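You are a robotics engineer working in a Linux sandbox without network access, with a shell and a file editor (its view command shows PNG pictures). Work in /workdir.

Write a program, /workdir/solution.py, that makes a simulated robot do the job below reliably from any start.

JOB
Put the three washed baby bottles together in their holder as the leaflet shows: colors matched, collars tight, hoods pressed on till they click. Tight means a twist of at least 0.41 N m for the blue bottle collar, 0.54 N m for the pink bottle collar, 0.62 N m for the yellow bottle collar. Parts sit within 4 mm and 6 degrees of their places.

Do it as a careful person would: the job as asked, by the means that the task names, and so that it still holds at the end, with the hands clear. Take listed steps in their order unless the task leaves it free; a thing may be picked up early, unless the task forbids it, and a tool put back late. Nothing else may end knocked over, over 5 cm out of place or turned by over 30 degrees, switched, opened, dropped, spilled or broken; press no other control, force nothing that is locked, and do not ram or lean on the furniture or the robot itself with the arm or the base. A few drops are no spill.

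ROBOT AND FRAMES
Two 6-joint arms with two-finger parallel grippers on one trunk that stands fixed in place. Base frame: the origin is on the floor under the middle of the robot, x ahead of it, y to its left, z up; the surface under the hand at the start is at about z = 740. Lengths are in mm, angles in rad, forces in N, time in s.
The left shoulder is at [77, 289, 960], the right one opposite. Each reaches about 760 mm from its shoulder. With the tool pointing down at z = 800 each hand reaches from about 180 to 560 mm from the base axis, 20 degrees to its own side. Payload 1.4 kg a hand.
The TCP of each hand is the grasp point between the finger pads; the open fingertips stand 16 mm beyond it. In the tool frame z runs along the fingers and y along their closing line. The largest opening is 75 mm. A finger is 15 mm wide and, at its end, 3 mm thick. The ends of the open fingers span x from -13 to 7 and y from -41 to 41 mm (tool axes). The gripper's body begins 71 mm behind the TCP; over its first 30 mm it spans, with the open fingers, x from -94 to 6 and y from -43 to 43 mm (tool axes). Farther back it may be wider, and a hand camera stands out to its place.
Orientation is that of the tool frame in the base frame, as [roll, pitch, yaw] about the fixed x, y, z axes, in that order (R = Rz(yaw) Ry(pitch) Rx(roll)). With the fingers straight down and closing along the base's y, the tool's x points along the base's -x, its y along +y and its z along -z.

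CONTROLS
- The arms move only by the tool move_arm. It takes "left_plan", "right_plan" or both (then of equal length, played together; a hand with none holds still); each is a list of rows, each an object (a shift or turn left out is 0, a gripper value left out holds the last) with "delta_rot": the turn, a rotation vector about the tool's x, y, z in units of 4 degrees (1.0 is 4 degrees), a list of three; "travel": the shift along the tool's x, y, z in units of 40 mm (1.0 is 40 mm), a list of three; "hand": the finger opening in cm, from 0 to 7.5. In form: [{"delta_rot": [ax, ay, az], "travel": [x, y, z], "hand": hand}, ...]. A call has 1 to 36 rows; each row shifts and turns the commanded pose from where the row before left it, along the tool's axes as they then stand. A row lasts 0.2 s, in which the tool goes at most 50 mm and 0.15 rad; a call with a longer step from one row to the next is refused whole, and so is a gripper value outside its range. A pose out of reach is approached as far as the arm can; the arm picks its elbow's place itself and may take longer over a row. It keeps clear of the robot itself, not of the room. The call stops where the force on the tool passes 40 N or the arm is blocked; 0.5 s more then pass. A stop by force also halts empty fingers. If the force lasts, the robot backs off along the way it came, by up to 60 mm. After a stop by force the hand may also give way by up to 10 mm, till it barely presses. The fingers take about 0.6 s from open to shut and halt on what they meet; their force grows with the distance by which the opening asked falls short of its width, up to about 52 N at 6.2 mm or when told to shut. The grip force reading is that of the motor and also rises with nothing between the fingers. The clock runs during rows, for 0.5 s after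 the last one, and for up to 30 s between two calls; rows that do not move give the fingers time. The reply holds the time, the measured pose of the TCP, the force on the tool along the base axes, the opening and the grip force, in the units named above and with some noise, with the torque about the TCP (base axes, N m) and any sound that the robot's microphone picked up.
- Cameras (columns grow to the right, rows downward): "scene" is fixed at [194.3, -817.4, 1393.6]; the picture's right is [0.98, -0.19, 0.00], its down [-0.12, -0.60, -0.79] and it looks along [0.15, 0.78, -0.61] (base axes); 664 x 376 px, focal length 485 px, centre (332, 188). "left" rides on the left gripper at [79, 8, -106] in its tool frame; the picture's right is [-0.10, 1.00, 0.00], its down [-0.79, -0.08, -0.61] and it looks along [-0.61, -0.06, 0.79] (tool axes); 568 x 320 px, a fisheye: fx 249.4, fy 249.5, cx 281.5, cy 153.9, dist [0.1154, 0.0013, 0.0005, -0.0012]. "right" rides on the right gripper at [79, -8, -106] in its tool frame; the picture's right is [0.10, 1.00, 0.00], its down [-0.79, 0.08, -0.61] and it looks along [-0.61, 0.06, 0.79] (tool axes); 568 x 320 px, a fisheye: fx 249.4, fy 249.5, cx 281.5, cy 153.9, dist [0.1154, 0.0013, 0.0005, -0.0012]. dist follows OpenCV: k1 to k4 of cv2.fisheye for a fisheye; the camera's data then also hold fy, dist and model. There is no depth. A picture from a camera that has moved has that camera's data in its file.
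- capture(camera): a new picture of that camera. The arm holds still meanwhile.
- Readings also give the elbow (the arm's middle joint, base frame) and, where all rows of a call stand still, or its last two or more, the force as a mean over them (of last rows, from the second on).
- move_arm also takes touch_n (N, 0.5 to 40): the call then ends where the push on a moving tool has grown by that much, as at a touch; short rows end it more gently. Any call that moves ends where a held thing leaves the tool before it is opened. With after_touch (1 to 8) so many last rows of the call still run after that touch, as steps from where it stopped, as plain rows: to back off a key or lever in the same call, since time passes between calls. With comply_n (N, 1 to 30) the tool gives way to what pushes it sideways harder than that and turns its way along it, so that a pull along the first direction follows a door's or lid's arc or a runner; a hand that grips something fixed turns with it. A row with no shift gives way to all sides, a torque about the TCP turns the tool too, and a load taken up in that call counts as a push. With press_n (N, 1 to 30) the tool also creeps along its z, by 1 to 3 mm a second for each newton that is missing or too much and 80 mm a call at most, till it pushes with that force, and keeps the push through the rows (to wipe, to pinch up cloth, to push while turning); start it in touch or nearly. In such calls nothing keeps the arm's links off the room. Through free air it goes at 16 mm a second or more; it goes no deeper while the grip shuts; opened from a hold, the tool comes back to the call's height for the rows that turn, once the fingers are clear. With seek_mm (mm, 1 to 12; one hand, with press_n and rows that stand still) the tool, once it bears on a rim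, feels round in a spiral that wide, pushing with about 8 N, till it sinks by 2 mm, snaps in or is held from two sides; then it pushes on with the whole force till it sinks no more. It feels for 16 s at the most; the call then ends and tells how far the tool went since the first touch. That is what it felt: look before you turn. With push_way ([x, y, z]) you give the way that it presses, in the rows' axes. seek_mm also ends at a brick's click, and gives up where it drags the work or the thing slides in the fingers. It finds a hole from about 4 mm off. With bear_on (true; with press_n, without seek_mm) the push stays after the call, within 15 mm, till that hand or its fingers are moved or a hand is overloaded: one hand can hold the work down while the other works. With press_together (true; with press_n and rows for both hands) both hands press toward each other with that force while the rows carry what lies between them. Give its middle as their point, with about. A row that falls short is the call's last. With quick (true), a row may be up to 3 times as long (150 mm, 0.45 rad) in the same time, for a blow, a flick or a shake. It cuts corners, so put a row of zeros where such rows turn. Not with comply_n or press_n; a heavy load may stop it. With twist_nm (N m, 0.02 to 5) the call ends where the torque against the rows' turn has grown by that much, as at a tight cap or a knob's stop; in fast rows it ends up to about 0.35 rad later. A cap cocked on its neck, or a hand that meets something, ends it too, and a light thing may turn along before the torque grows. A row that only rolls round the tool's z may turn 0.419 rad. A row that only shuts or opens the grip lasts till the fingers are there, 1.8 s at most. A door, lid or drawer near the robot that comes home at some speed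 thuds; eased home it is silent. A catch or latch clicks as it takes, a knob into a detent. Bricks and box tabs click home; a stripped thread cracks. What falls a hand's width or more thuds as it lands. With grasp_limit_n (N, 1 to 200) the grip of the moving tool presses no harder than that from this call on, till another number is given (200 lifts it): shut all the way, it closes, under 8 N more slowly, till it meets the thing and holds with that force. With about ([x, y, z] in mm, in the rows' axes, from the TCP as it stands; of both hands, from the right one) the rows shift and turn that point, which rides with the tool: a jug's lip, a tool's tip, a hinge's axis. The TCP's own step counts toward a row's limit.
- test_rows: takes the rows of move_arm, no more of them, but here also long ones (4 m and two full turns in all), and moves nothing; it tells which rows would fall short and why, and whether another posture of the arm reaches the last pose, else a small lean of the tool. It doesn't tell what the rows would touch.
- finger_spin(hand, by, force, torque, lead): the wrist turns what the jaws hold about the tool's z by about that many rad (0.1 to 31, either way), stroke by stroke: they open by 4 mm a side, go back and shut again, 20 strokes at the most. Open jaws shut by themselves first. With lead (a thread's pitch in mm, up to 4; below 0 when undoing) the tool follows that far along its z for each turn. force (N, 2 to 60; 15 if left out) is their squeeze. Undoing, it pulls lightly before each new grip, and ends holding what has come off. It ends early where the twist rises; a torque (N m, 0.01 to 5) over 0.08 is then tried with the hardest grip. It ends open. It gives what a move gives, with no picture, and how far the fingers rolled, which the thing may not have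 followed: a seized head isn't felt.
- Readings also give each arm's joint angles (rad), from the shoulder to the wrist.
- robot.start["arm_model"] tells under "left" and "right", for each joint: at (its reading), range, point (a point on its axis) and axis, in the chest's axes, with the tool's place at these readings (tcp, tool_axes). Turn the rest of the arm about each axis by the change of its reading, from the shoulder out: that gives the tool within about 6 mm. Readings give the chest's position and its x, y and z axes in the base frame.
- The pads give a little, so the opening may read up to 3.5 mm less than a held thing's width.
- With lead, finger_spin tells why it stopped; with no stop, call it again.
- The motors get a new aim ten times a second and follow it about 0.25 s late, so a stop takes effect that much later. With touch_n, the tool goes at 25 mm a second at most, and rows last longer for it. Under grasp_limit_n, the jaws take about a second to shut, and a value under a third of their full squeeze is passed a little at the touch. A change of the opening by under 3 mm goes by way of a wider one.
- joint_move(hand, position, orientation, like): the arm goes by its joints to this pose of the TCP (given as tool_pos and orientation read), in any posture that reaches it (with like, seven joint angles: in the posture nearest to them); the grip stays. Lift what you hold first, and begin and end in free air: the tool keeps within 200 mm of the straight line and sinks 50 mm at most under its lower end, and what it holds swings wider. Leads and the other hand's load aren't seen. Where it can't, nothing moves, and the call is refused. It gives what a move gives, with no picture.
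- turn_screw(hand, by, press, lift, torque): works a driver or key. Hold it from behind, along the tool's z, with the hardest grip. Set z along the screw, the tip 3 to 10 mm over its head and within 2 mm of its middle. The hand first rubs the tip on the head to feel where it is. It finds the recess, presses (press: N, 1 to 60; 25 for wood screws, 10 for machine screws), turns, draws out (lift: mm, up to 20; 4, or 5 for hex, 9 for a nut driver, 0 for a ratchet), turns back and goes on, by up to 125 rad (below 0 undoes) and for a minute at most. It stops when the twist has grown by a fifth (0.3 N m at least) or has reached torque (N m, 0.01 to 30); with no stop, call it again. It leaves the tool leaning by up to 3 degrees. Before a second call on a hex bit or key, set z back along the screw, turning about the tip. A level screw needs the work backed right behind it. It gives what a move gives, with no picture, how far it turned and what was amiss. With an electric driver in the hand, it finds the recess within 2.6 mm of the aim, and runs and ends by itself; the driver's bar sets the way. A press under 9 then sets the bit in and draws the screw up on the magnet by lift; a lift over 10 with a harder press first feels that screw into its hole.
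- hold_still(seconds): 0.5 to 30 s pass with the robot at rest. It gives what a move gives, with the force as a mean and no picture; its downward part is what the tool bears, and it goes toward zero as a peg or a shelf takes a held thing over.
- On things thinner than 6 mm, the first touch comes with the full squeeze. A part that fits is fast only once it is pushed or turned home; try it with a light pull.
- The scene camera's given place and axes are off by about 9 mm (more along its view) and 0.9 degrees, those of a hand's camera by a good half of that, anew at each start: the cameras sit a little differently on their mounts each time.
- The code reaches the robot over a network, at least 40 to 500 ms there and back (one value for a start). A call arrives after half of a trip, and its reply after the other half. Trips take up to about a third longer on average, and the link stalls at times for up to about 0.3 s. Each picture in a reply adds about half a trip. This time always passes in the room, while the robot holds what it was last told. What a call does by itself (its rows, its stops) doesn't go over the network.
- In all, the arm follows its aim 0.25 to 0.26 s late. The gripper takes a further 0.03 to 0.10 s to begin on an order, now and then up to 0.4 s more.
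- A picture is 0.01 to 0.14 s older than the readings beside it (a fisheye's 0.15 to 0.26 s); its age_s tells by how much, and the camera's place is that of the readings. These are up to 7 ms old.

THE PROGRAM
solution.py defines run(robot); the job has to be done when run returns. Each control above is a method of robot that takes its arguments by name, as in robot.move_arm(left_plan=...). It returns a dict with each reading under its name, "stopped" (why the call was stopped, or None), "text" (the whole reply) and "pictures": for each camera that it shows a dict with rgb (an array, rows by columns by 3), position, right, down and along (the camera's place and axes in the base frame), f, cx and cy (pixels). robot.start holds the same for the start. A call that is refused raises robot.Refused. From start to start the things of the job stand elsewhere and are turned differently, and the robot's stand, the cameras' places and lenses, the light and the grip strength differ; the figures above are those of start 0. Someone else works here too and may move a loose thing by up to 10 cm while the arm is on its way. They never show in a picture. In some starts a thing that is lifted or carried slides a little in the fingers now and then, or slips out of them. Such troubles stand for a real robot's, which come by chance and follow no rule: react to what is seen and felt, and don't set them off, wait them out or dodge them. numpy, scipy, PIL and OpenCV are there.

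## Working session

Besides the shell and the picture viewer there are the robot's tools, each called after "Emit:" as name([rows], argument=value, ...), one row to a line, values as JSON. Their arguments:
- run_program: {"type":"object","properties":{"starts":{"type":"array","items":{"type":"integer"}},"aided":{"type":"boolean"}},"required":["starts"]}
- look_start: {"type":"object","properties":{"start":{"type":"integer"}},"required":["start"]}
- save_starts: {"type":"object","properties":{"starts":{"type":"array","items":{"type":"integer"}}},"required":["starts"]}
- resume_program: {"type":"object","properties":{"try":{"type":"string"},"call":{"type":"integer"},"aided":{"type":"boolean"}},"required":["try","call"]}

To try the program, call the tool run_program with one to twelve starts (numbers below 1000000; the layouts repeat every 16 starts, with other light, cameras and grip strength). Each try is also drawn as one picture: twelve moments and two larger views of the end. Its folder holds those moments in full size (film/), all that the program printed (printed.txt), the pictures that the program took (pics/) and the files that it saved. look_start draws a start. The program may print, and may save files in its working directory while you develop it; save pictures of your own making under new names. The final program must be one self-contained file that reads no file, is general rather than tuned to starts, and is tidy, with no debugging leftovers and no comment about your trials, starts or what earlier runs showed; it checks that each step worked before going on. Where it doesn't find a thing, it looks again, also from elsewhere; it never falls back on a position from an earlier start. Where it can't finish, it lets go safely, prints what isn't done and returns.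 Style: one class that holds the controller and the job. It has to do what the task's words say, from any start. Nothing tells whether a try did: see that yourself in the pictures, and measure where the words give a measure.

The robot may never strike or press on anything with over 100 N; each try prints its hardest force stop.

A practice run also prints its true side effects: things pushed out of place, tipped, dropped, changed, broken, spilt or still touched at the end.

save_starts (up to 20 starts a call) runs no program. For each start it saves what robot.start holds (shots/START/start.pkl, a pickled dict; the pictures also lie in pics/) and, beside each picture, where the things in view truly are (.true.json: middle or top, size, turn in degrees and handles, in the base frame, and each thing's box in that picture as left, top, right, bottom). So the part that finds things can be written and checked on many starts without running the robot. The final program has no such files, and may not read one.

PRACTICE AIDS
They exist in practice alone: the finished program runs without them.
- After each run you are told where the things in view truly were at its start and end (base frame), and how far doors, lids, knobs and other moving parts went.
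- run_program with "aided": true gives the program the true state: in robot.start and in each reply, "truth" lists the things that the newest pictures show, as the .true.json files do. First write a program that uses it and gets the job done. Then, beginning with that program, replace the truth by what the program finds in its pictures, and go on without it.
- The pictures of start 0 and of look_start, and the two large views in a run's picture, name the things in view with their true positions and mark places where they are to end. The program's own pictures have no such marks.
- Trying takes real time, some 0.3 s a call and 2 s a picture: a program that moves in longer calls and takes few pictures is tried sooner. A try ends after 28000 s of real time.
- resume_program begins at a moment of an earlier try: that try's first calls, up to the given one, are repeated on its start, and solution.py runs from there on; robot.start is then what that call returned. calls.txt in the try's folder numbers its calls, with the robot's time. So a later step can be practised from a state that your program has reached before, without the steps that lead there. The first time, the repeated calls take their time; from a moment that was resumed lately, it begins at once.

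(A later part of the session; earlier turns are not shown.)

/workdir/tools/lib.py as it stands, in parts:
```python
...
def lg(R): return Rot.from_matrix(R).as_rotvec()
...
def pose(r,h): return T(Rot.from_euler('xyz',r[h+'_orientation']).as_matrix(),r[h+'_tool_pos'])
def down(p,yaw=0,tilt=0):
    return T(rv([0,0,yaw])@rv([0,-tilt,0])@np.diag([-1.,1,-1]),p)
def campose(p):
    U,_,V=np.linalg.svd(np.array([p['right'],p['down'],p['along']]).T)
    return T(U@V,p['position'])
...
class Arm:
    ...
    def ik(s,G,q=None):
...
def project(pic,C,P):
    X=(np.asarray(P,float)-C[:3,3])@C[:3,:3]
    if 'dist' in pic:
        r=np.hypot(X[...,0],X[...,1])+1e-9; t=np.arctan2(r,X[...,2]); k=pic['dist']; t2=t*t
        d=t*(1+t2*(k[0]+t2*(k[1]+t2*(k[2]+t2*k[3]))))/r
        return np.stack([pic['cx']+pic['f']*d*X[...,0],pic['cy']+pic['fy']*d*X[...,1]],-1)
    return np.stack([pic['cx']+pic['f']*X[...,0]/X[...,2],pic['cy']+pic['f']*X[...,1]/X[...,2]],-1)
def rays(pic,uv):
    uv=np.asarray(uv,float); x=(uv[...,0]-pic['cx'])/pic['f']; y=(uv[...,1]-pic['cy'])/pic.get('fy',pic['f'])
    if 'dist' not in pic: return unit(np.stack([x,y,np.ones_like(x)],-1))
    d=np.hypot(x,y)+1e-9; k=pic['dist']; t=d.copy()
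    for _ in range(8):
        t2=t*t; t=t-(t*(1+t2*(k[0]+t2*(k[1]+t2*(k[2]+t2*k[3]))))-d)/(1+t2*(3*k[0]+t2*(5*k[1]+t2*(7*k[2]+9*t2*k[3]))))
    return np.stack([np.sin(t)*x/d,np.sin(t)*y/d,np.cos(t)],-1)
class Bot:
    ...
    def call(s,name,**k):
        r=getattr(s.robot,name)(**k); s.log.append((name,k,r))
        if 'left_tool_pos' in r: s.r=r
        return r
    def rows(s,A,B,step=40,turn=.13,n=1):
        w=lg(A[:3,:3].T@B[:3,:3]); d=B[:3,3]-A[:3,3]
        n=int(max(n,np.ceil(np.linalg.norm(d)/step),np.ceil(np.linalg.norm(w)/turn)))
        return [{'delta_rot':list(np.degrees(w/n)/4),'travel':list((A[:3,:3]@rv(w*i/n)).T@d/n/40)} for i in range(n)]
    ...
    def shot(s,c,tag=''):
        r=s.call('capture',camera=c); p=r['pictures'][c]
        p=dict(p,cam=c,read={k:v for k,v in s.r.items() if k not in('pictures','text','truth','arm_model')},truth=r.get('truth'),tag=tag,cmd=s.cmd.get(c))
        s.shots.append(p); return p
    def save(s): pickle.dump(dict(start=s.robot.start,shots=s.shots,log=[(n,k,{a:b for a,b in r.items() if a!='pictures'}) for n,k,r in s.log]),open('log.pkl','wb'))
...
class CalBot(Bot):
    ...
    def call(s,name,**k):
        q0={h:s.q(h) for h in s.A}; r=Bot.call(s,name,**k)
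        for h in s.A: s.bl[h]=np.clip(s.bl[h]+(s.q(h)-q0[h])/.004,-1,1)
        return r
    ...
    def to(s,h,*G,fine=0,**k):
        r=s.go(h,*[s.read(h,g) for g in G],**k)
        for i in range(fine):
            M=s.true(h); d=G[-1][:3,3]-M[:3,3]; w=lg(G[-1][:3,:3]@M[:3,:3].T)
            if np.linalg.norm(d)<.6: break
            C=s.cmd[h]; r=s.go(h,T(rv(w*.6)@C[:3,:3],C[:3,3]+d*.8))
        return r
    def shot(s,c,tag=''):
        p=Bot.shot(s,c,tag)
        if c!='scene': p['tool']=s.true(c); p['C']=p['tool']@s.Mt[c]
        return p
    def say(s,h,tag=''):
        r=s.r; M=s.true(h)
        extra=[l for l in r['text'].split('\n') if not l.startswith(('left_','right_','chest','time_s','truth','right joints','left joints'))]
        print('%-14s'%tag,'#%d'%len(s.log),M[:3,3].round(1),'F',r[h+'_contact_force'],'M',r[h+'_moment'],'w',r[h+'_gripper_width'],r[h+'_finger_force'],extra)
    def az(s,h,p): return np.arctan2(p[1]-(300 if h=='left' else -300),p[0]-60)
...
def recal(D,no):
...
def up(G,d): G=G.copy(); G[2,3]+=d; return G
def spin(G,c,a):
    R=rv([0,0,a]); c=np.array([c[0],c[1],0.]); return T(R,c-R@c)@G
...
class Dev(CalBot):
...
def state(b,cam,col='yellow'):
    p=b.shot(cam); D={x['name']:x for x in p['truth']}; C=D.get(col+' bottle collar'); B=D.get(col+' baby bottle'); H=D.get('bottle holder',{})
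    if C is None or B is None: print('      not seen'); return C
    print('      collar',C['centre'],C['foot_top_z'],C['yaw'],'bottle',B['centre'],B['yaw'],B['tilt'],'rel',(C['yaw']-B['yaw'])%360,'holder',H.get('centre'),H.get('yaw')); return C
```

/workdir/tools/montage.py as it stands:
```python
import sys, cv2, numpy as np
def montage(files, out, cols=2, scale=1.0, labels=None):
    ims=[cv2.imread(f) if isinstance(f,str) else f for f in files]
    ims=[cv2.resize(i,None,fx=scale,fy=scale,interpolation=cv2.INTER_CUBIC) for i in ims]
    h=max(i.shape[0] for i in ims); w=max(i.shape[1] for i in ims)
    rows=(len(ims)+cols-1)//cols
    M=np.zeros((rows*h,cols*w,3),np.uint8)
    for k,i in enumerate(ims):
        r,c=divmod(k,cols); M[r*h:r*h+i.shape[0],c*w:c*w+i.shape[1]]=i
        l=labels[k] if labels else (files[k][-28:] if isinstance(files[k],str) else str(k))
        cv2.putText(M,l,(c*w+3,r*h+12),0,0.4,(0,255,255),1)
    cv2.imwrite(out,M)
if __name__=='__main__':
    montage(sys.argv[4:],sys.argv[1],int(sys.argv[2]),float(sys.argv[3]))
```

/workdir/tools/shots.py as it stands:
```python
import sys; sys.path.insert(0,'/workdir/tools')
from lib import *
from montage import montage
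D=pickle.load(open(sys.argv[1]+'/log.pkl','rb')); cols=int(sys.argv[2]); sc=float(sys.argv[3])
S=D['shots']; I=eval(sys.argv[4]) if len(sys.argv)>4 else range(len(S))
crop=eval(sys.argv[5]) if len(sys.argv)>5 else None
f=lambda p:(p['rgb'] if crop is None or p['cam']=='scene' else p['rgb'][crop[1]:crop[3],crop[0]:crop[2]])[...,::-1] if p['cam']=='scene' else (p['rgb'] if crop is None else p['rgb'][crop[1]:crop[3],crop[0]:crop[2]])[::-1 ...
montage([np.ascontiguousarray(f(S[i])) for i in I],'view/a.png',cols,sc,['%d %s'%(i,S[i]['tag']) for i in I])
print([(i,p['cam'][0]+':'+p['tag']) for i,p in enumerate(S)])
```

View /workdir/view/a.png

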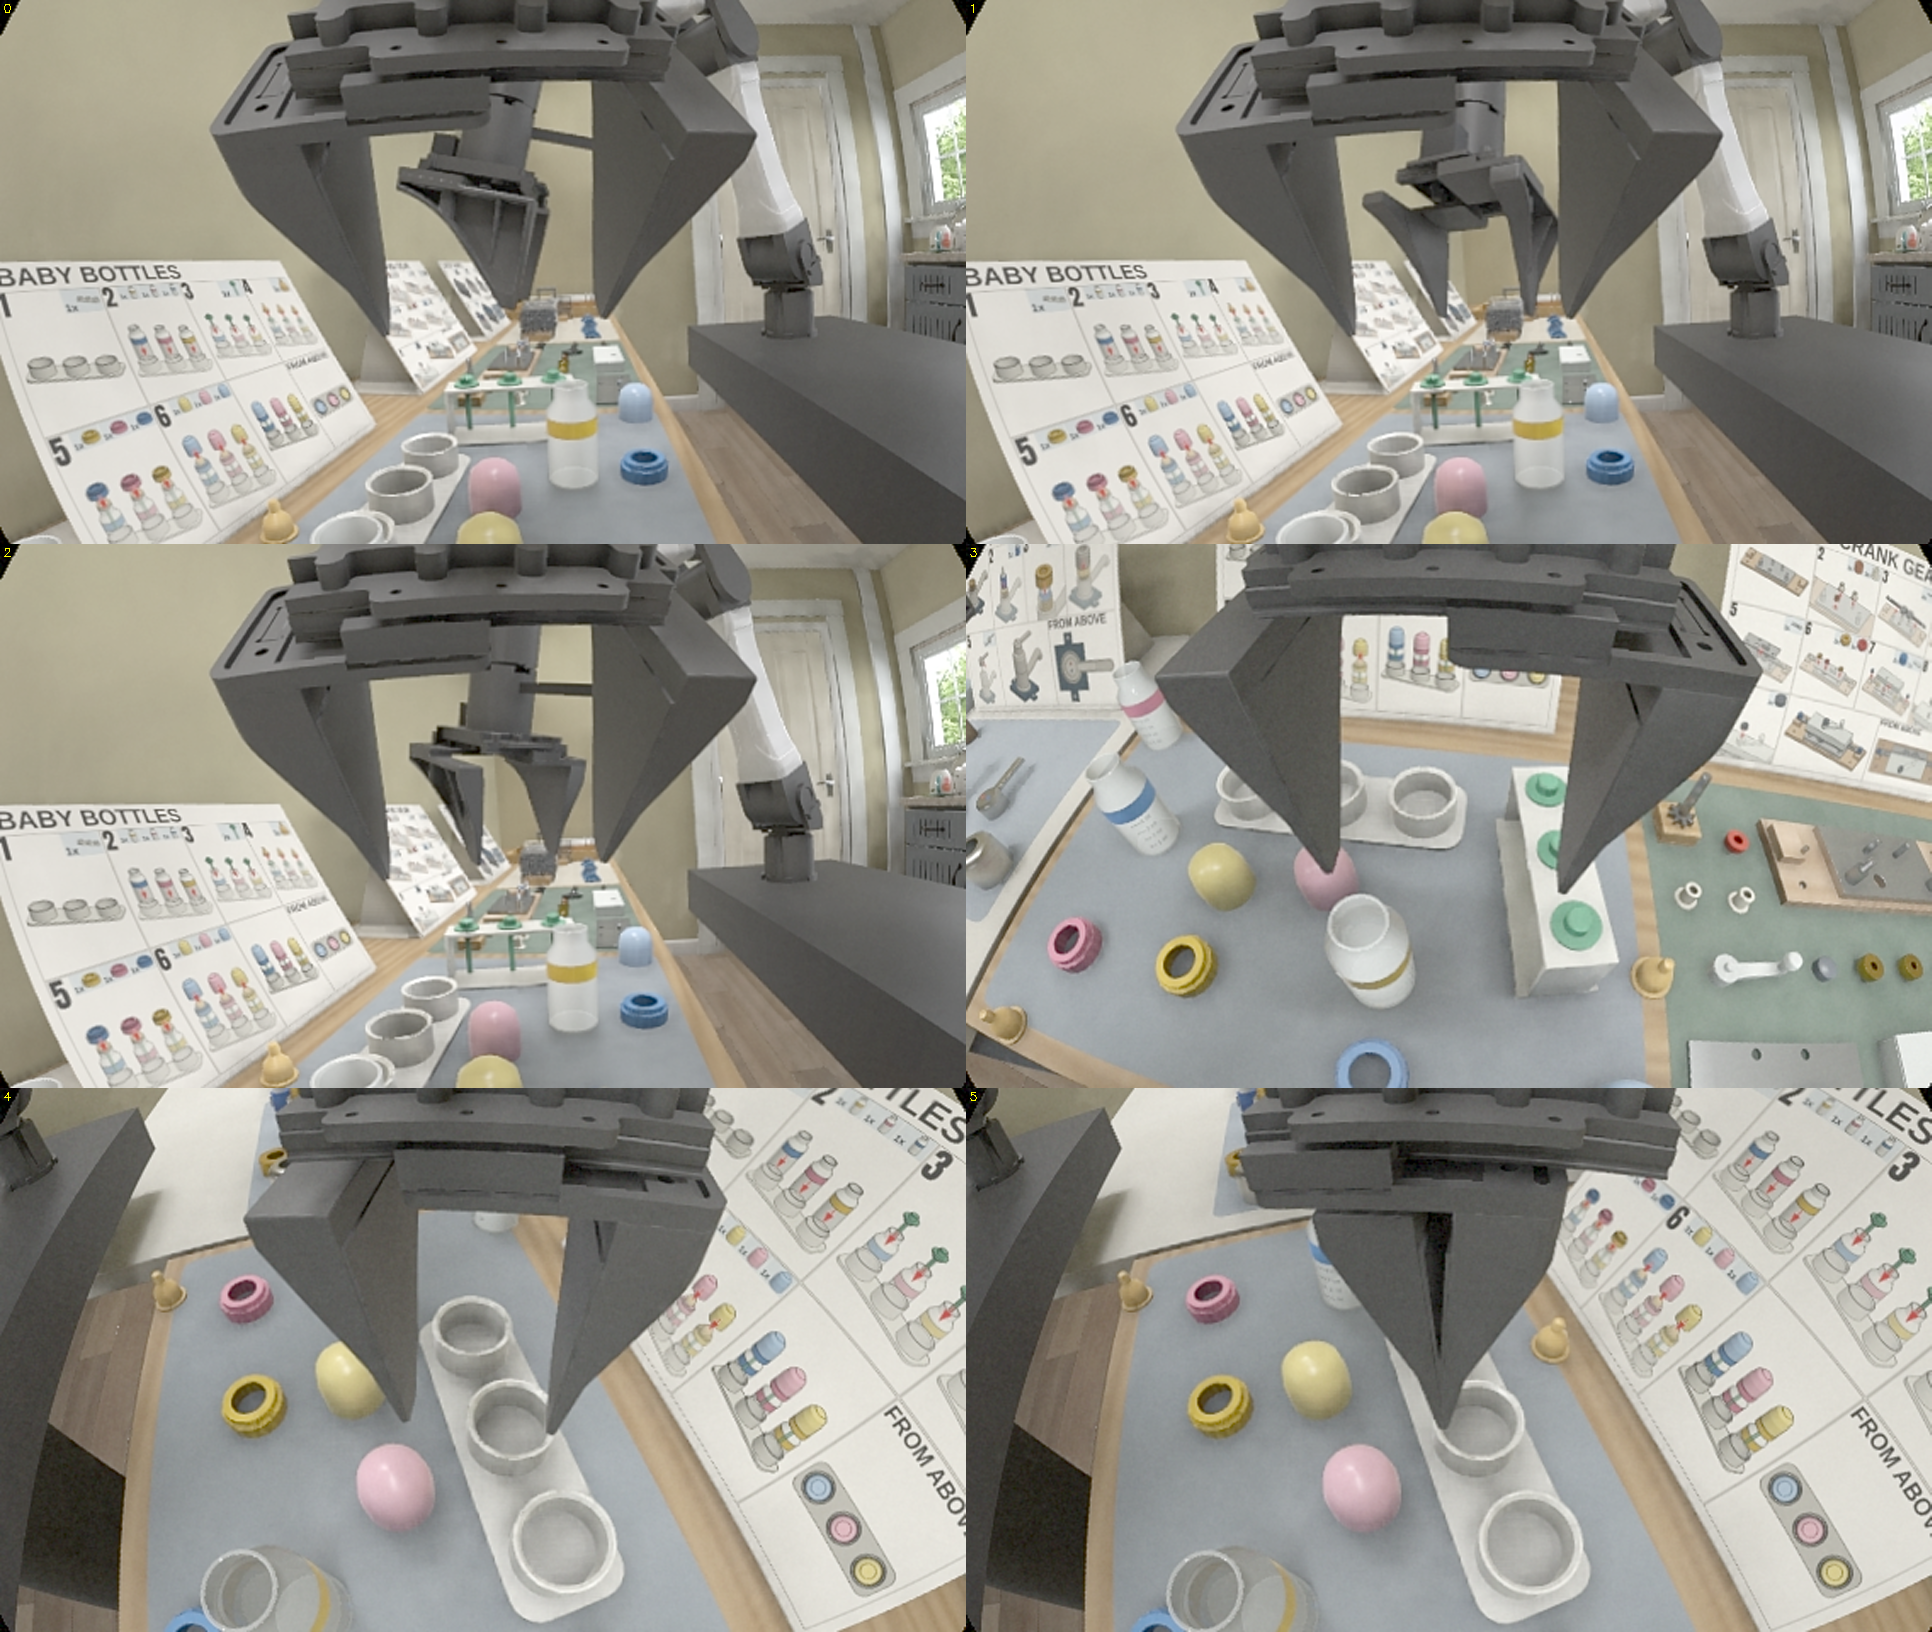

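```bash
cd /workdir; cat > /tmp/f.py <<'E'
import sys; sys.path.insert(0,'tools')
from lib import *
from montage import montage
D=pickle.load(open('runs/007_start0/log.pkl','rb')); b=recal(D,0); S=D['shots'][:3]
p=D['start']['pictures']['right']; Mt=b.Mt['right']; print(Mt)
def tri(obs,side):
    A=np.zeros((3,3)); g=np.zeros(3)
    for w,u,v in obs:
        d=Mt[:3,:3]@rays(p,[567-u,319-v]); o=Mt[:3,3]-[0,side*w/2,0]; Q=np.eye(3)-np.outer(d,d); A+=Q; g+=Q@o
    return np.linalg.solve(A,g)
print('L outer',tri([(75,112.4,78.8),(45,144,76.5),(0,206,74)],1))
print('L inner',tri([(75,154,74.7),(45,194.7,73.5)],1))
print('R outer',tri([(75,467.6,74),(45,426.5,69.4),(0,352,60)],-1))
print('L tip',tri([(75,214,192),(45,238,195.3),(0,281,199)],1))
print('R tip',tri([(75,351.8,204.7),(45,324,203.5),(0,281,199)],-1))
def hand(w):
    H=[]
    for s in(1,-1):
        y=s*w/2
        H.append([(x,y+s*t,z) for x,z,tt in[(7,16,3),(-8,16,3),(5,-20,16),(-35,-20,16),(5,-55,28),(-88,-55,28),(5,-72,28),(-88,-72,28)] for t in(0,tt)])
    H.append([(x,y,z) for x in(-90,6) for y in(-48,48) for z in(-68,-100)])
    H.append([(-43+30*np.cos(a),30*np.sin(a),z) for a in np.arange(12)*np.pi/6 for z in(-100,-200)])
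    H.append([(79+x,-8+y,-106+z) for x in(-15,25) for y in(-22,22) for z in(-35,5)])
    return [np.array(h,float) for h in H]
ims=[]
def draw(p,C,M,w,sc,crop=None):
    im=cv2.resize(np.uint8(255*(p['rgb'][...,::-1]/255.)**.55),None,fx=sc,fy=sc,interpolation=cv2.INTER_CUBIC)
    for h in hand(w):
        uv=(project(p,C,h@M[:3,:3].T+M[:3,3])+.5)*sc; cv2.polylines(im,[cv2.convexHull(np.int32(uv))],True,(0,255,0),1)
    return im
for p in S:
    ims.append(np.ascontiguousarray(draw(p,p['C'],p['tools']['right'],75,4)[::-1,::-1][100:900,800:1500]))
D=pickle.load(open('runs/011_start0/log.pkl','rb')); b=recal(D,0)
sc=[(i,p) for i,p in enumerate(D['shots']) if p['cam']=='scene']
i,p=sc[2]; ims.append(draw(p,campose(p),D['shots'][i-1]['tool'],48,4)[100:900,1250:1950])
montage(ims,'view/a.png',2,1,['']*4)
E
python /tmp/f.py
```

```text
[[   0.1    -0.79   -0.61   75.1 ]
 [   1.      0.08    0.06   -8.98]
 [  -0.     -0.61    0.79 -106.15]
 [   0.      0.      0.      1.  ]]
L outer [  9.2   23.3  -64.23]
L inner [  9.8    4.08 -65.2 ]
R outer [  7.41 -21.66 -70.82]
L tip [8.8  0.71 9.43]
R tip [9.81 0.3  8.34]
```

View /workdir/view/a.png

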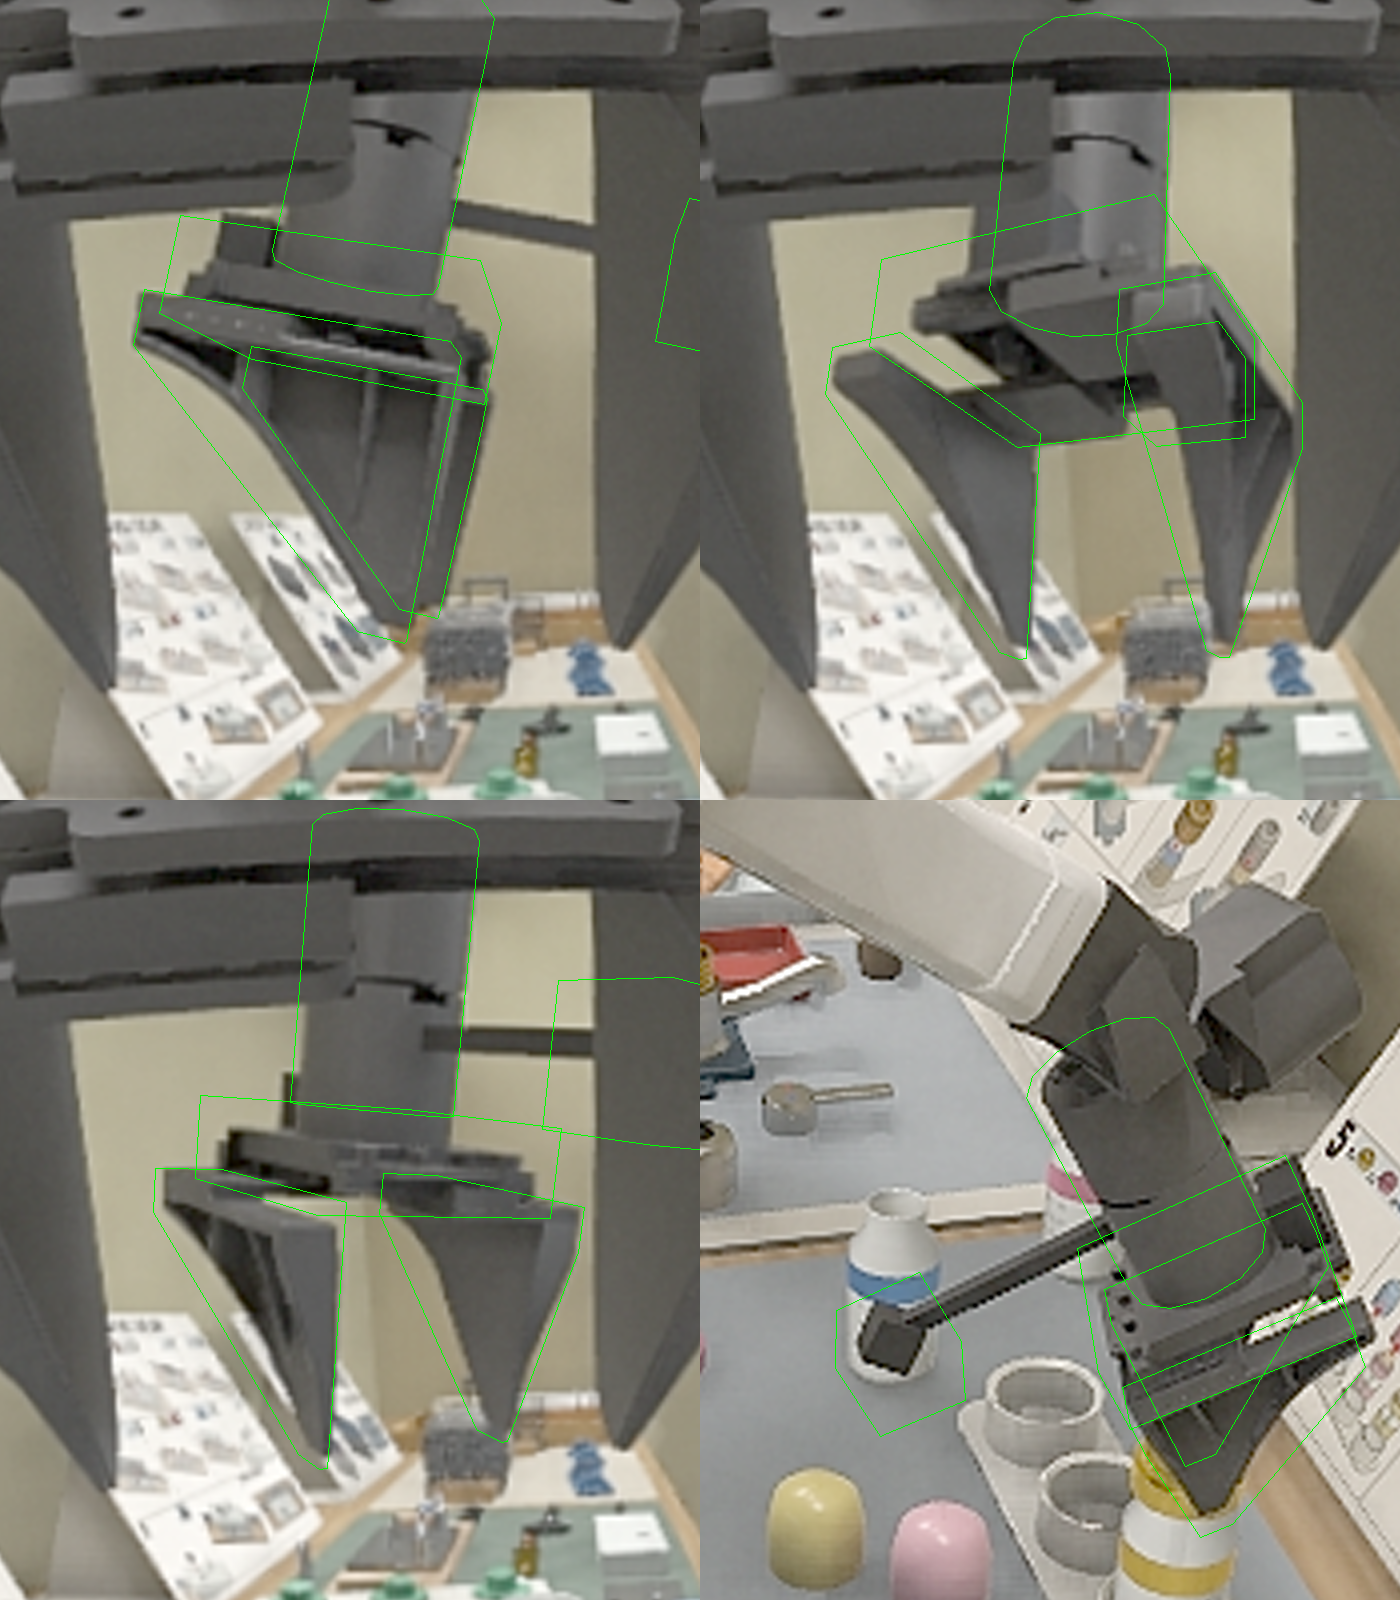

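```bash
cd /workdir
python - <<'E'
import sys; sys.path.insert(0,'tools')
from lib import *
st=pickle.load(open('shots/0/start.pkl','rb')); A=Arm(st,'right')
for x in (300,350,400):
 for z,tilts in ((990,(.35,.5,.7,.9)),(925,(1.1,1.3,1.5))):
  for t in tilts:
    ok=[]
    for a in range(-30,150,10):
        q=A.ik(down([x,0,z],np.radians(a),t),[.7,.5,1.6,.5,1.57,0])
        if q is not None and (q>A.rng[:,0]+.15).all() and (q<A.rng[:,1]-.15).all(): ok.append(a)
    print(x,z,t,ok[:1],ok[-1:],len(ok),A.ik(down([x,0,z],np.radians(65),t),[.7,.5,1.6,.5,1.57,0]))
E
```

```text
300 990 0.35 [-20] [120] 15 [ 0.89  0.28  1.46  1.06  1.49 -0.23]
300 990 0.5 [-20] [120] 15 [ 0.87  0.14  1.66  0.85  1.44 -0.24]
300 990 0.7 [-20] [120] 15 [ 0.84 -0.02  1.91  0.57  1.38 -0.23]
300 990 0.9 [-20] [120] 15 [ 0.81 -0.15  2.14  0.27  1.32 -0.21]
300 925 1.1 [-20] [130] 16 [ 0.78 -0.11  2.54 -0.37  1.26 -0.17]
300 925 1.3 [-20] [120] 15 [ 0.75 -0.05  2.72 -0.81  1.2  -0.11]
300 925 1.5 [0] [100] 11 [ 0.73  0.16  2.84 -1.35  1.17 -0.03]
350 990 0.35 [-20] [110] 14 [ 0.79  0.42  1.27  1.12  1.45 -0.33]
350 990 0.5 [-20] [110] 14 [ 0.77  0.28  1.49  0.9   1.4  -0.33]
350 990 0.7 [-20] [120] 15 [ 0.73  0.12  1.76  0.6   1.32 -0.31]
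350 990 0.9 [-20] [120] 15 [ 0.7  -0.01  2.01  0.29  1.23 -0.28]
350 925 1.1 [-30] [120] 16 [ 0.66  0.04  2.4  -0.35  1.15 -0.23]
350 925 1.3 [-20] [120] 15 [ 0.63  0.09  2.57 -0.78  1.09 -0.15]
350 925 1.5 [-10] [100] 12 [ 0.6   0.26  2.68 -1.29  1.04 -0.04]
400 990 0.35 [-10] [90] 11 [ 0.71  0.6   1.    1.22  1.43 -0.4 ]
400 990 0.5 [-20] [100] 13 [ 0.68  0.44  1.27  0.97  1.36 -0.4 ]
400 990 0.7 [-30] [110] 15 [ 0.65  0.27  1.58  0.65  1.26 -0.39]
400 990 0.9 [-30] [110] 15 [ 0.61  0.15  1.84  0.33  1.17 -0.35]
400 925 1.1 [-30] [120] 16 [ 0.57  0.18  2.23 -0.3   1.08 -0.28]
400 925 1.3 [-30] [110] 15 [ 0.54  0.22  2.39 -0.72  1.   -0.18]
400 925 1.5 [-10] [100] 12 [ 0.51  0.36  2.51 -1.21  0.95 -0.05]
```

```bash
cd /workdir; cat > solution.py <<'E'
import sys; sys.path.insert(0,'/workdir/tools')
from lib import *
def run(robot):
    b=Dev(robot,0); h='right'; o='left'; t=.5
    def both(a,w):
        k={}
        for x,s in((h,-1),(o,1)):
            G=spin(b.cmd[x],w,s*a); k[x+'_plan']=b.rows(b.cmd[x],G,n=3)+Z*2; b.cmd[x]=G
        return b.call('move_arm',**k)
    try:
        C=state(b,h); c=np.array(C['centre'][:2])
        G=down([*c,C['foot_top_z'][0]+13],b.az(h,c),t); b.to(h,G,fine=3,turn=.14); b.hand(h,0); b.say(h,'shut')
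        b.to(h,up(G,60),step=10); b.say(h,'lift'); state(b,h)
        w=[370,0]; b.to(h,up(G,130),down([*w,997],1.5,t),fine=3); b.say(h,'centre'); C=state(b,h); w=np.array(C['centre'][:2])
        b.to(o,down([w[0]-10,w[1]+120,960],-1.5,1.3),fine=1); b.say(o,'pre'); b.shot(o)
        b.to(o,down([*w,935],-1.5,1.3),step=15,fine=3); b.say(o,'at'); b.shot(o); b.hand(o,0); b.say(o,'shut'); b.say(h); state(b,o)
        for k in range(16):
            r=both(.04,w); print(k,'Mz',r[h+'_moment'][2],r[o+'_moment'][2],'F',r[h+'_contact_force'],r[o+'_contact_force'],'lag',[np.degrees(lg(b.cmd[x][:3,:3]@pose(r,x)[:3,:3].T)[2]).round(1) for x in(h,o)],[l for l in r['text'].split('\n') if not l.startswith(('left','right','chest','time_s','truth'))]); state(b,o)
    finally: b.save()
E
```

```text
(no output)
```

Emit:
resume_program(try="012_start0", call=382, aided=true)

```text
start 0: the program ran to its end; ended at 572 s after 55 calls; force stops 0; side effects: bb yellow is still touched; bb yellow collar is still touched; picture: runs/014_start0/film.png
truly, at the start (base frame, mm): bottle holder middle [501.0, -95.0, 758.0], turned -89.0 degrees; blue baby bottle middle [439.0, 88.0, 792.0], turned -38.0 degrees; bottle vent middle [370.0, -307.0, 789.0], turned -80.0 degrees; bottle nipple middle [220.0, 149.0, 758.0], turned 20.0 degrees; pink baby bottle middle [583.0, 171.0, 792.0], turned -73.0 degrees; bottle vent middle [427.0, -298.0, 789.0], turned -80.0 degrees; bottle nipple middle [597.0, -29.0, 758.0], turned 174.0 degrees; yellow baby bottle middle [342.0, -176.0, 792.0], turned 7.0 degrees; bottle vent middle [484.0, -288.0, 789.0], turned -80.0 degrees; bottle nipple middle [363.0, -389.0, 758.0], turned 122.0 degrees; blue bottle collar middle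 [268.0, -185.0, 750.0], turned -93.0 degrees; blue bottle hood middle [257.0, -358.0, 764.0], turned -27.0 degrees; pink bottle collar middle [308.0, 111.0, 750.0], turned -109.0 degrees; pink bottle hood middle [414.0, -114.0, 764.0], turned 4.0 degrees; yellow bottle collar middle [317.0, -15.0, 750.0], turned -86.0 degrees; yellow bottle hood middle [398.0, -20.0, 764.0], turned -25.0 degrees
truly, at the end (base frame, mm): bottle holder middle [507.0, -93.0, 758.0], turned -88.0 degrees; blue baby bottle middle [439.0, 88.0, 792.0], turned -38.0 degrees; bottle nipple middle [220.0, 149.0, 758.0], turned 20.0 degrees; pink baby bottle middle [583.0, 171.0, 792.0], turned -73.0 degrees; bottle vent middle [422.0, -296.0, 789.0], turned -82.0 degrees; bottle nipple middle [597.0, -29.0, 758.0], turned 174.0 degrees; yellow baby bottle middle [378.0, -12.0, 945.0], turned 49.0 degrees; bottle vent middle [479.0, -288.0, 789.0], turned -83.0 degrees; bottle nipple middle [373.0, -15.0, 1018.0], turned -173.0 degrees; blue bottle collar middle [268.0, -185.0, 750.0], turned -93.0 degrees; blue bottle hood middle [257.0, -358.0, 764.0], turned -27.0 degrees; pink bottle collar middle [308.0, 111.0, 750.0], turned -109.0 degrees; pink bottle hood middle [414.0, -114.0, 764.0], turned 4.0 degrees; yellow bottle collar middle [374.0, -15.0, 996.0], turned 123.0 degrees; yellow bottle hood middle [359.0, -77.0, 764.0], turned -25.0 degrees; vent drying stand middle [422.0, -295.0, 777.0], turned 8.0 degrees
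np.float64(-5.0), np.float64(6.9)] []
      collar [362.0, -4.0, 991.0] [980.0, 1002.0] 131.0 bottle [362.0, -6.0, 940.0] 49.0 2 rel 82.0 holder [507.0, -93.0, 758.0] -88.0
6 Mz 1.67 -1.67 F [8.4, -0.6, 4.3] [4.5, 5.3, 0.0] lag [np.float64(-6.7), np.float64(8.2)] []
      collar [360.0, -5.0, 992.0] [981.0, 1004.0] 131.0 bottle [360.0, -7.0, 941.0] 50.0 2 rel 81.0 holder [507.0, -93.0, 758.0] -88.0
7 Mz 1.92 -1.88 F [3.5, -6.4, 3.1] [4.3, 7.4, -0.3] lag [np.float64(-8.3), np.float64(9.1)] []
      collar [358.0, -6.0, 994.0] [982.0, 1005.0] 130.0 bottle [359.0, -8.0, 942.0] 50.0 2 rel 80.0 holder [507.0, -93.0, 758.0] -88.0
8 Mz 2.19 -2.19 F [3.5, -8.2, 3.2] [5.8, 8.9, -1.7] lag [np.float64(-10.1), np.float64(10.3)] []
      collar [357.0, -7.0, 995.0] [984.0, 1007.0] 130.0 bottle [358.0, -9.0, 944.0] 51.0 3 rel 79.0 holder [507.0, -93.0, 758.0] -88.0
9 Mz 2.29 -2.32 F [1.6, -9.4, 1.8] [5.7, 10.9, -2.6] lag [np.float64(-10.4), np.float64(10.5)] []
      collar [357.0, -7.0, 995.0] [984.0, 1006.0] 131.0 bottle [357.0, -9.0, 944.0] 53.0 2 rel 78.0 holder [507.0, -93.0, 758.0] -88.0
10 Mz 2.39 -2.43 F [3.1, -9.8, 2.4] [5.9, 11.5, -3.0] lag [np.float64(-10.9), np.float64(11.0)] []
      collar [357.0, -9.0, 996.0] [985.0, 1007.0] 132.0 bottle [357.0, -10.0, 945.0] 54.0 2 rel 78.0 holder [507.0, -93.0, 758.0] -88.0
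11 Mz 1.96 -2.07 F [3.2, -8.9, 2.9] [3.1, 9.9, -3.9] lag [np.float64(-7.7), np.float64(9.7)] []
      collar [360.0, -13.0, 995.0] [984.0, 1007.0] 132.0 bottle [362.0, -11.0, 944.0] 55.0 3 rel 77.0 holder [507.0, -93.0, 758.0] -88.0
12 Mz 1.81 -1.94 F [2.4, -10.2, 2.7] [2.8, 8.5, -2.8] lag [np.float64(-6.7), np.float64(8.4)] []
      collar [365.0, -13.0, 995.0] [984.0, 1007.0] 134.0 bottle [367.0, -10.0, 944.0] 58.0 3 rel 76.0 holder [507.0, -93.0, 758.0] -88.0
13 Mz 2.12 -2.26 F [4.9, -9.7, 3.5] [3.4, 10.8, -4.3] lag [np.float64(-8.0), np.float64(9.3)] []
      collar [364.0, -14.0, 995.0] [983.0, 1007.0] 134.0 bottle [366.0, -11.0, 944.0] 58.0 4 rel 76.0 holder [507.0, -93.0, 758.0] -88.0
14 Mz 1.17 -1.26 F [1.4, -9.4, 1.9] [-0.2, 5.3, -2.9] lag [np.float64(-3.4), np.float64(6.8)] []
      collar [370.0, -16.0, 996.0] [984.0, 1008.0] 127.0 bottle [373.0, -13.0, 945.0] 52.0 4 rel 75.0 holder [507.0, -93.0, 758.0] -88.0
15 Mz 1.25 -1.35 F [3.8, -8.2, 2.0] [0.4, 6.8, -3.6] lag [np.float64(-2.6), np.float64(6.3)] []
      collar [374.0, -15.0, 996.0] [984.0, 1008.0] 123.0 bottle [378.0, -12.0, 945.0] 49.0 5 rel 74.0 holder [507.0, -93.0, 758.0] -88.0
```

```bash
cd /workdir; cat runs/014_start0/printed.txt | cut -c1-250;  python tools/shots.py runs/014_start0 3 1 "[1,2,3,4,5,-1]"
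```

```text
      collar [509.0, -181.0, 850.0] [840.0, 860.0] 67.0 bottle [509.0, -181.0, 798.0] -21.0 0 rel 88.0 holder [507.0, -93.0, 758.0] -88.0
shut           #7 [ 509.5 -180.9  854.8] F [5.7, 1.2, 0.4] M [-0.01, 0.1, -0.06] w 48.6 51.7 []
lift           #8 [ 505.7 -184.1  896.4] F [0.0, 0.0, -3.4] M [0.08, -0.06, 0.06] w 48.6 52.1 []
      collar [505.0, -184.0, 891.0] [879.0, 903.0] 66.0 bottle [503.0, -186.0, 840.0] -22.0 3 rel 88.0 holder [507.0, -93.0, 758.0] -88.0
centre         #13 [370.9   1.  996.6] F [4.6, 3.1, 1.9] M [-0.01, -0.01, -0.05] w 48.6 51.5 []
      collar [371.0, 3.0, 991.0] [980.0, 1001.0] 138.0 bottle [370.0, 2.0, 939.0] 50.0 1 rel 88.0 holder [507.0, -93.0, 758.0] -88.0
pre            #16 [360.6 123.6 959. ] F [-3.7, 0.3, -1.2] M [0.06, 0.0, 0.04] w 75.1 0.1 []
at             #21 [371.3   3.2 933.9] F [-2.6, 1.4, 2.4] M [0.08, 0.08, 0.05] w 75.1 0.0 []
shut           #23 [371.9   2.5 934. ] F [-4.7, 3.2, 0.3] M [-0.06, -0.44, 0.16] w 51.3 51.9 []
               #23 [372.    0.6 997.6] F [5.6, 2.2, 1.9] M [0.07, 0.34, -0.11] w 48.6 51.5 []
      collar [373.0, 1.0, 992.0] [982.0, 1002.0] 136.0 bottle [373.0, 1.0, 941.0] 49.0 1 rel 87.0 holder [507.0, -93.0, 758.0] -88.0
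0 Mz 0.18 -0.17 F [5.8, 1.3, 2.7] [0.5, 1.0, 0.6] lag [np.float64(1.0), np.float64(2.3)] []
      collar [372.0, -1.0, 993.0] [982.0, 1003.0] 136.0 bottle [372.0, -1.0, 941.0] 49.0 0 rel 87.0 holder [507.0, -93.0, 758.0] -88.0
1 Mz 0.32 -0.35 F [6.7, -0.3, 2.0] [2.6, 1.1, -0.6] lag [np.float64(0.3), np.float64(3.4)] []
      collar [371.0, -2.0, 992.0] [982.0, 1003.0] 135.0 bottle [371.0, -3.0, 941.0] 47.0 1 rel 88.0 holder [507.0, -93.0, 758.0] -88.0
2 Mz 0.69 -0.71 F [4.9, -0.5, -0.1] [3.8, 1.5, 0.4] lag [np.float64(-1.5), np.float64(4.6)] []
      collar [369.0, -3.0, 992.0] [982.0, 1003.0] 134.0 bottle [369.0, -3.0, 941.0] 48.0 1 rel 86.0 holder [507.0, -93.0, 758.0] -88.0
3 Mz 0.95 -0.96 F [6.5, -0.4, 3.2] [3.6, 1.7, 0.3] lag [np.float64(-2.8), np.float64(5.5)] []
      collar [366.0, -3.0, 992.0] [982.0, 1003.0] 133.0 bottle [366.0, -4.0, 941.0] 49.0 1 rel 84.0 holder [507.0, -93.0, 758.0] -88.0
4 Mz 1.08 -1.1 F [5.0, -0.4, 2.2] [3.8, 3.7, 0.1] lag [np.float64(-4.2), np.float64(6.3)] []
      collar [364.0, -3.0, 992.0] [981.0, 1003.0] 133.0 bottle [364.0, -5.0, 941.0] 49.0 2 rel 84.0 holder [507.0, -93.0, 758.0] -88.0
5 Mz 1.22 -1.3 F [4.7, -2.3, 2.7] [3.8, 3.3, -0.2] lag [np.float64(-5.0), np.float64(6.9)] []
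      collar [362.0, -4.0, 991.0] [980.0, 1002.0] 131.0 bottle [362.0, -6.0, 940.0] 49.0 2 rel 82.0 holder [507.0, -93.0, 758.0] -88.0
6 Mz 1.67 -1.67 F [8.4, -0.6, 4.3] [4.5, 5.3, 0.0] lag [np.float64(-6.7), np.float64(8.2)] []
      collar [360.0, -5.0, 992.0] [981.0, 1004.0] 131.0 bottle [360.0, -7.0, 941.0] 50.0 2 rel 81.0 holder [507.0, -93.0, 758.0] -88.0
7 Mz 1.92 -1.88 F [3.5, -6.4, 3.1] [4.3, 7.4, -0.3] lag [np.float64(-8.3), np.float64(9.1)] []
      collar [358.0, -6.0, 994.0] [982.0, 1005.0] 130.0 bottle [359.0, -8.0, 942.0] 50.0 2 rel 80.0 holder [507.0, -93.0, 758.0] -88.0
8 Mz 2.19 -2.19 F [3.5, -8.2, 3.2] [5.8, 8.9, -1.7] lag [np.float64(-10.1), np.float64(10.3)] []
      collar [357.0, -7.0, 995.0] [984.0, 1007.0] 130.0 bottle [358.0, -9.0, 944.0] 51.0 3 rel 79.0 holder [507.0, -93.0, 758.0] -88.0
9 Mz 2.29 -2.32 F [1.6, -9.4, 1.8] [5.7, 10.9, -2.6] lag [np.float64(-10.4), np.float64(10.5)] []
      collar [357.0, -7.0, 995.0] [984.0, 1006.0] 131.0 bottle [357.0, -9.0, 944.0] 53.0 2 rel 78.0 holder [507.0, -93.0, 758.0] -88.0
10 Mz 2.39 -2.43 F [3.1, -9.8, 2.4] [5.9, 11.5, -3.0] lag [np.float64(-10.9), np.float64(11.0)] []
      collar [357.0, -9.0, 996.0] [985.0, 1007.0] 132.0 bottle [357.0, -10.0, 945.0] 54.0 2 rel 78.0 holder [507.0, -93.0, 758.0] -88.0
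11 Mz 1.96 -2.07 F [3.2, -8.9, 2.9] [3.1, 9.9, -3.9] lag [np.float64(-7.7), np.float64(9.7)] []
      collar [360.0, -13.0, 995.0] [984.0, 1007.0] 132.0 bottle [362.0, -11.0, 944.0] 55.0 3 rel 77.0 holder [507.0, -93.0, 758.0] -88.0
12 Mz 1.81 -1.94 F [2.4, -10.2, 2.7] [2.8, 8.5, -2.8] lag [np.float64(-6.7), np.float64(8.4)] []
      collar [365.0, -13.0, 995.0] [984.0, 1007.0] 134.0 bottle [367.0, -10.0, 944.0] 58.0 3 rel 76.0 holder [507.0, -93.0, 758.0] -88.0
13 Mz 2.12 -2.26 F [4.9, -9.7, 3.5] [3.4, 10.8, -4.3] lag [np.float64(-8.0), np.float64(9.3)] []
      collar [364.0, -14.0, 995.0] [983.0, 1007.0] 134.0 bottle [366.0, -11.0, 944.0] 58.0 4 rel 76.0 holder [507.0, -93.0, 758.0] -88.0
14 Mz 1.17 -1.26 F [1.4, -9.4, 1.9] [-0.2, 5.3, -2.9] lag [np.float64(-3.4), np.float64(6.8)] []
      collar [370.0, -16.0, 996.0] [984.0, 1008.0] 127.0 bottle [373.0, -13.0, 945.0] 52.0 4 rel 75.0 holder [507.0, -93.0, 758.0] -88.0
15 Mz 1.25 -1.35 F [3.8, -8.2, 2.0] [0.4, 6.8, -3.6] lag [np.float64(-2.6), np.float64(6.3)] []
      collar [374.0, -15.0, 996.0] [984.0, 1008.0] 123.0 bottle [378.0, -12.0, 945.0] 49.0 5 rel 74.0 holder [507.0, -93.0, 758.0] -88.0
[(0, 'r:'), (1, 'r:'), (2, 'r:'), (3, 'l:'), (4, 'l:'), (5, 'l:'), (6, 'l:'), (7, 'l:'), (8, 'l:'), (9, 'l:'), (10, 'l:'), (11, 'l:'), (12, 'l:'), (13, 'l:'), (14, 'l:'), (15, 'l:'), (16, 'l:'), (17, 'l:'), (18, 'l:'), (19, 'l:'), (20, 'l:'), (21, 'l:')]
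```

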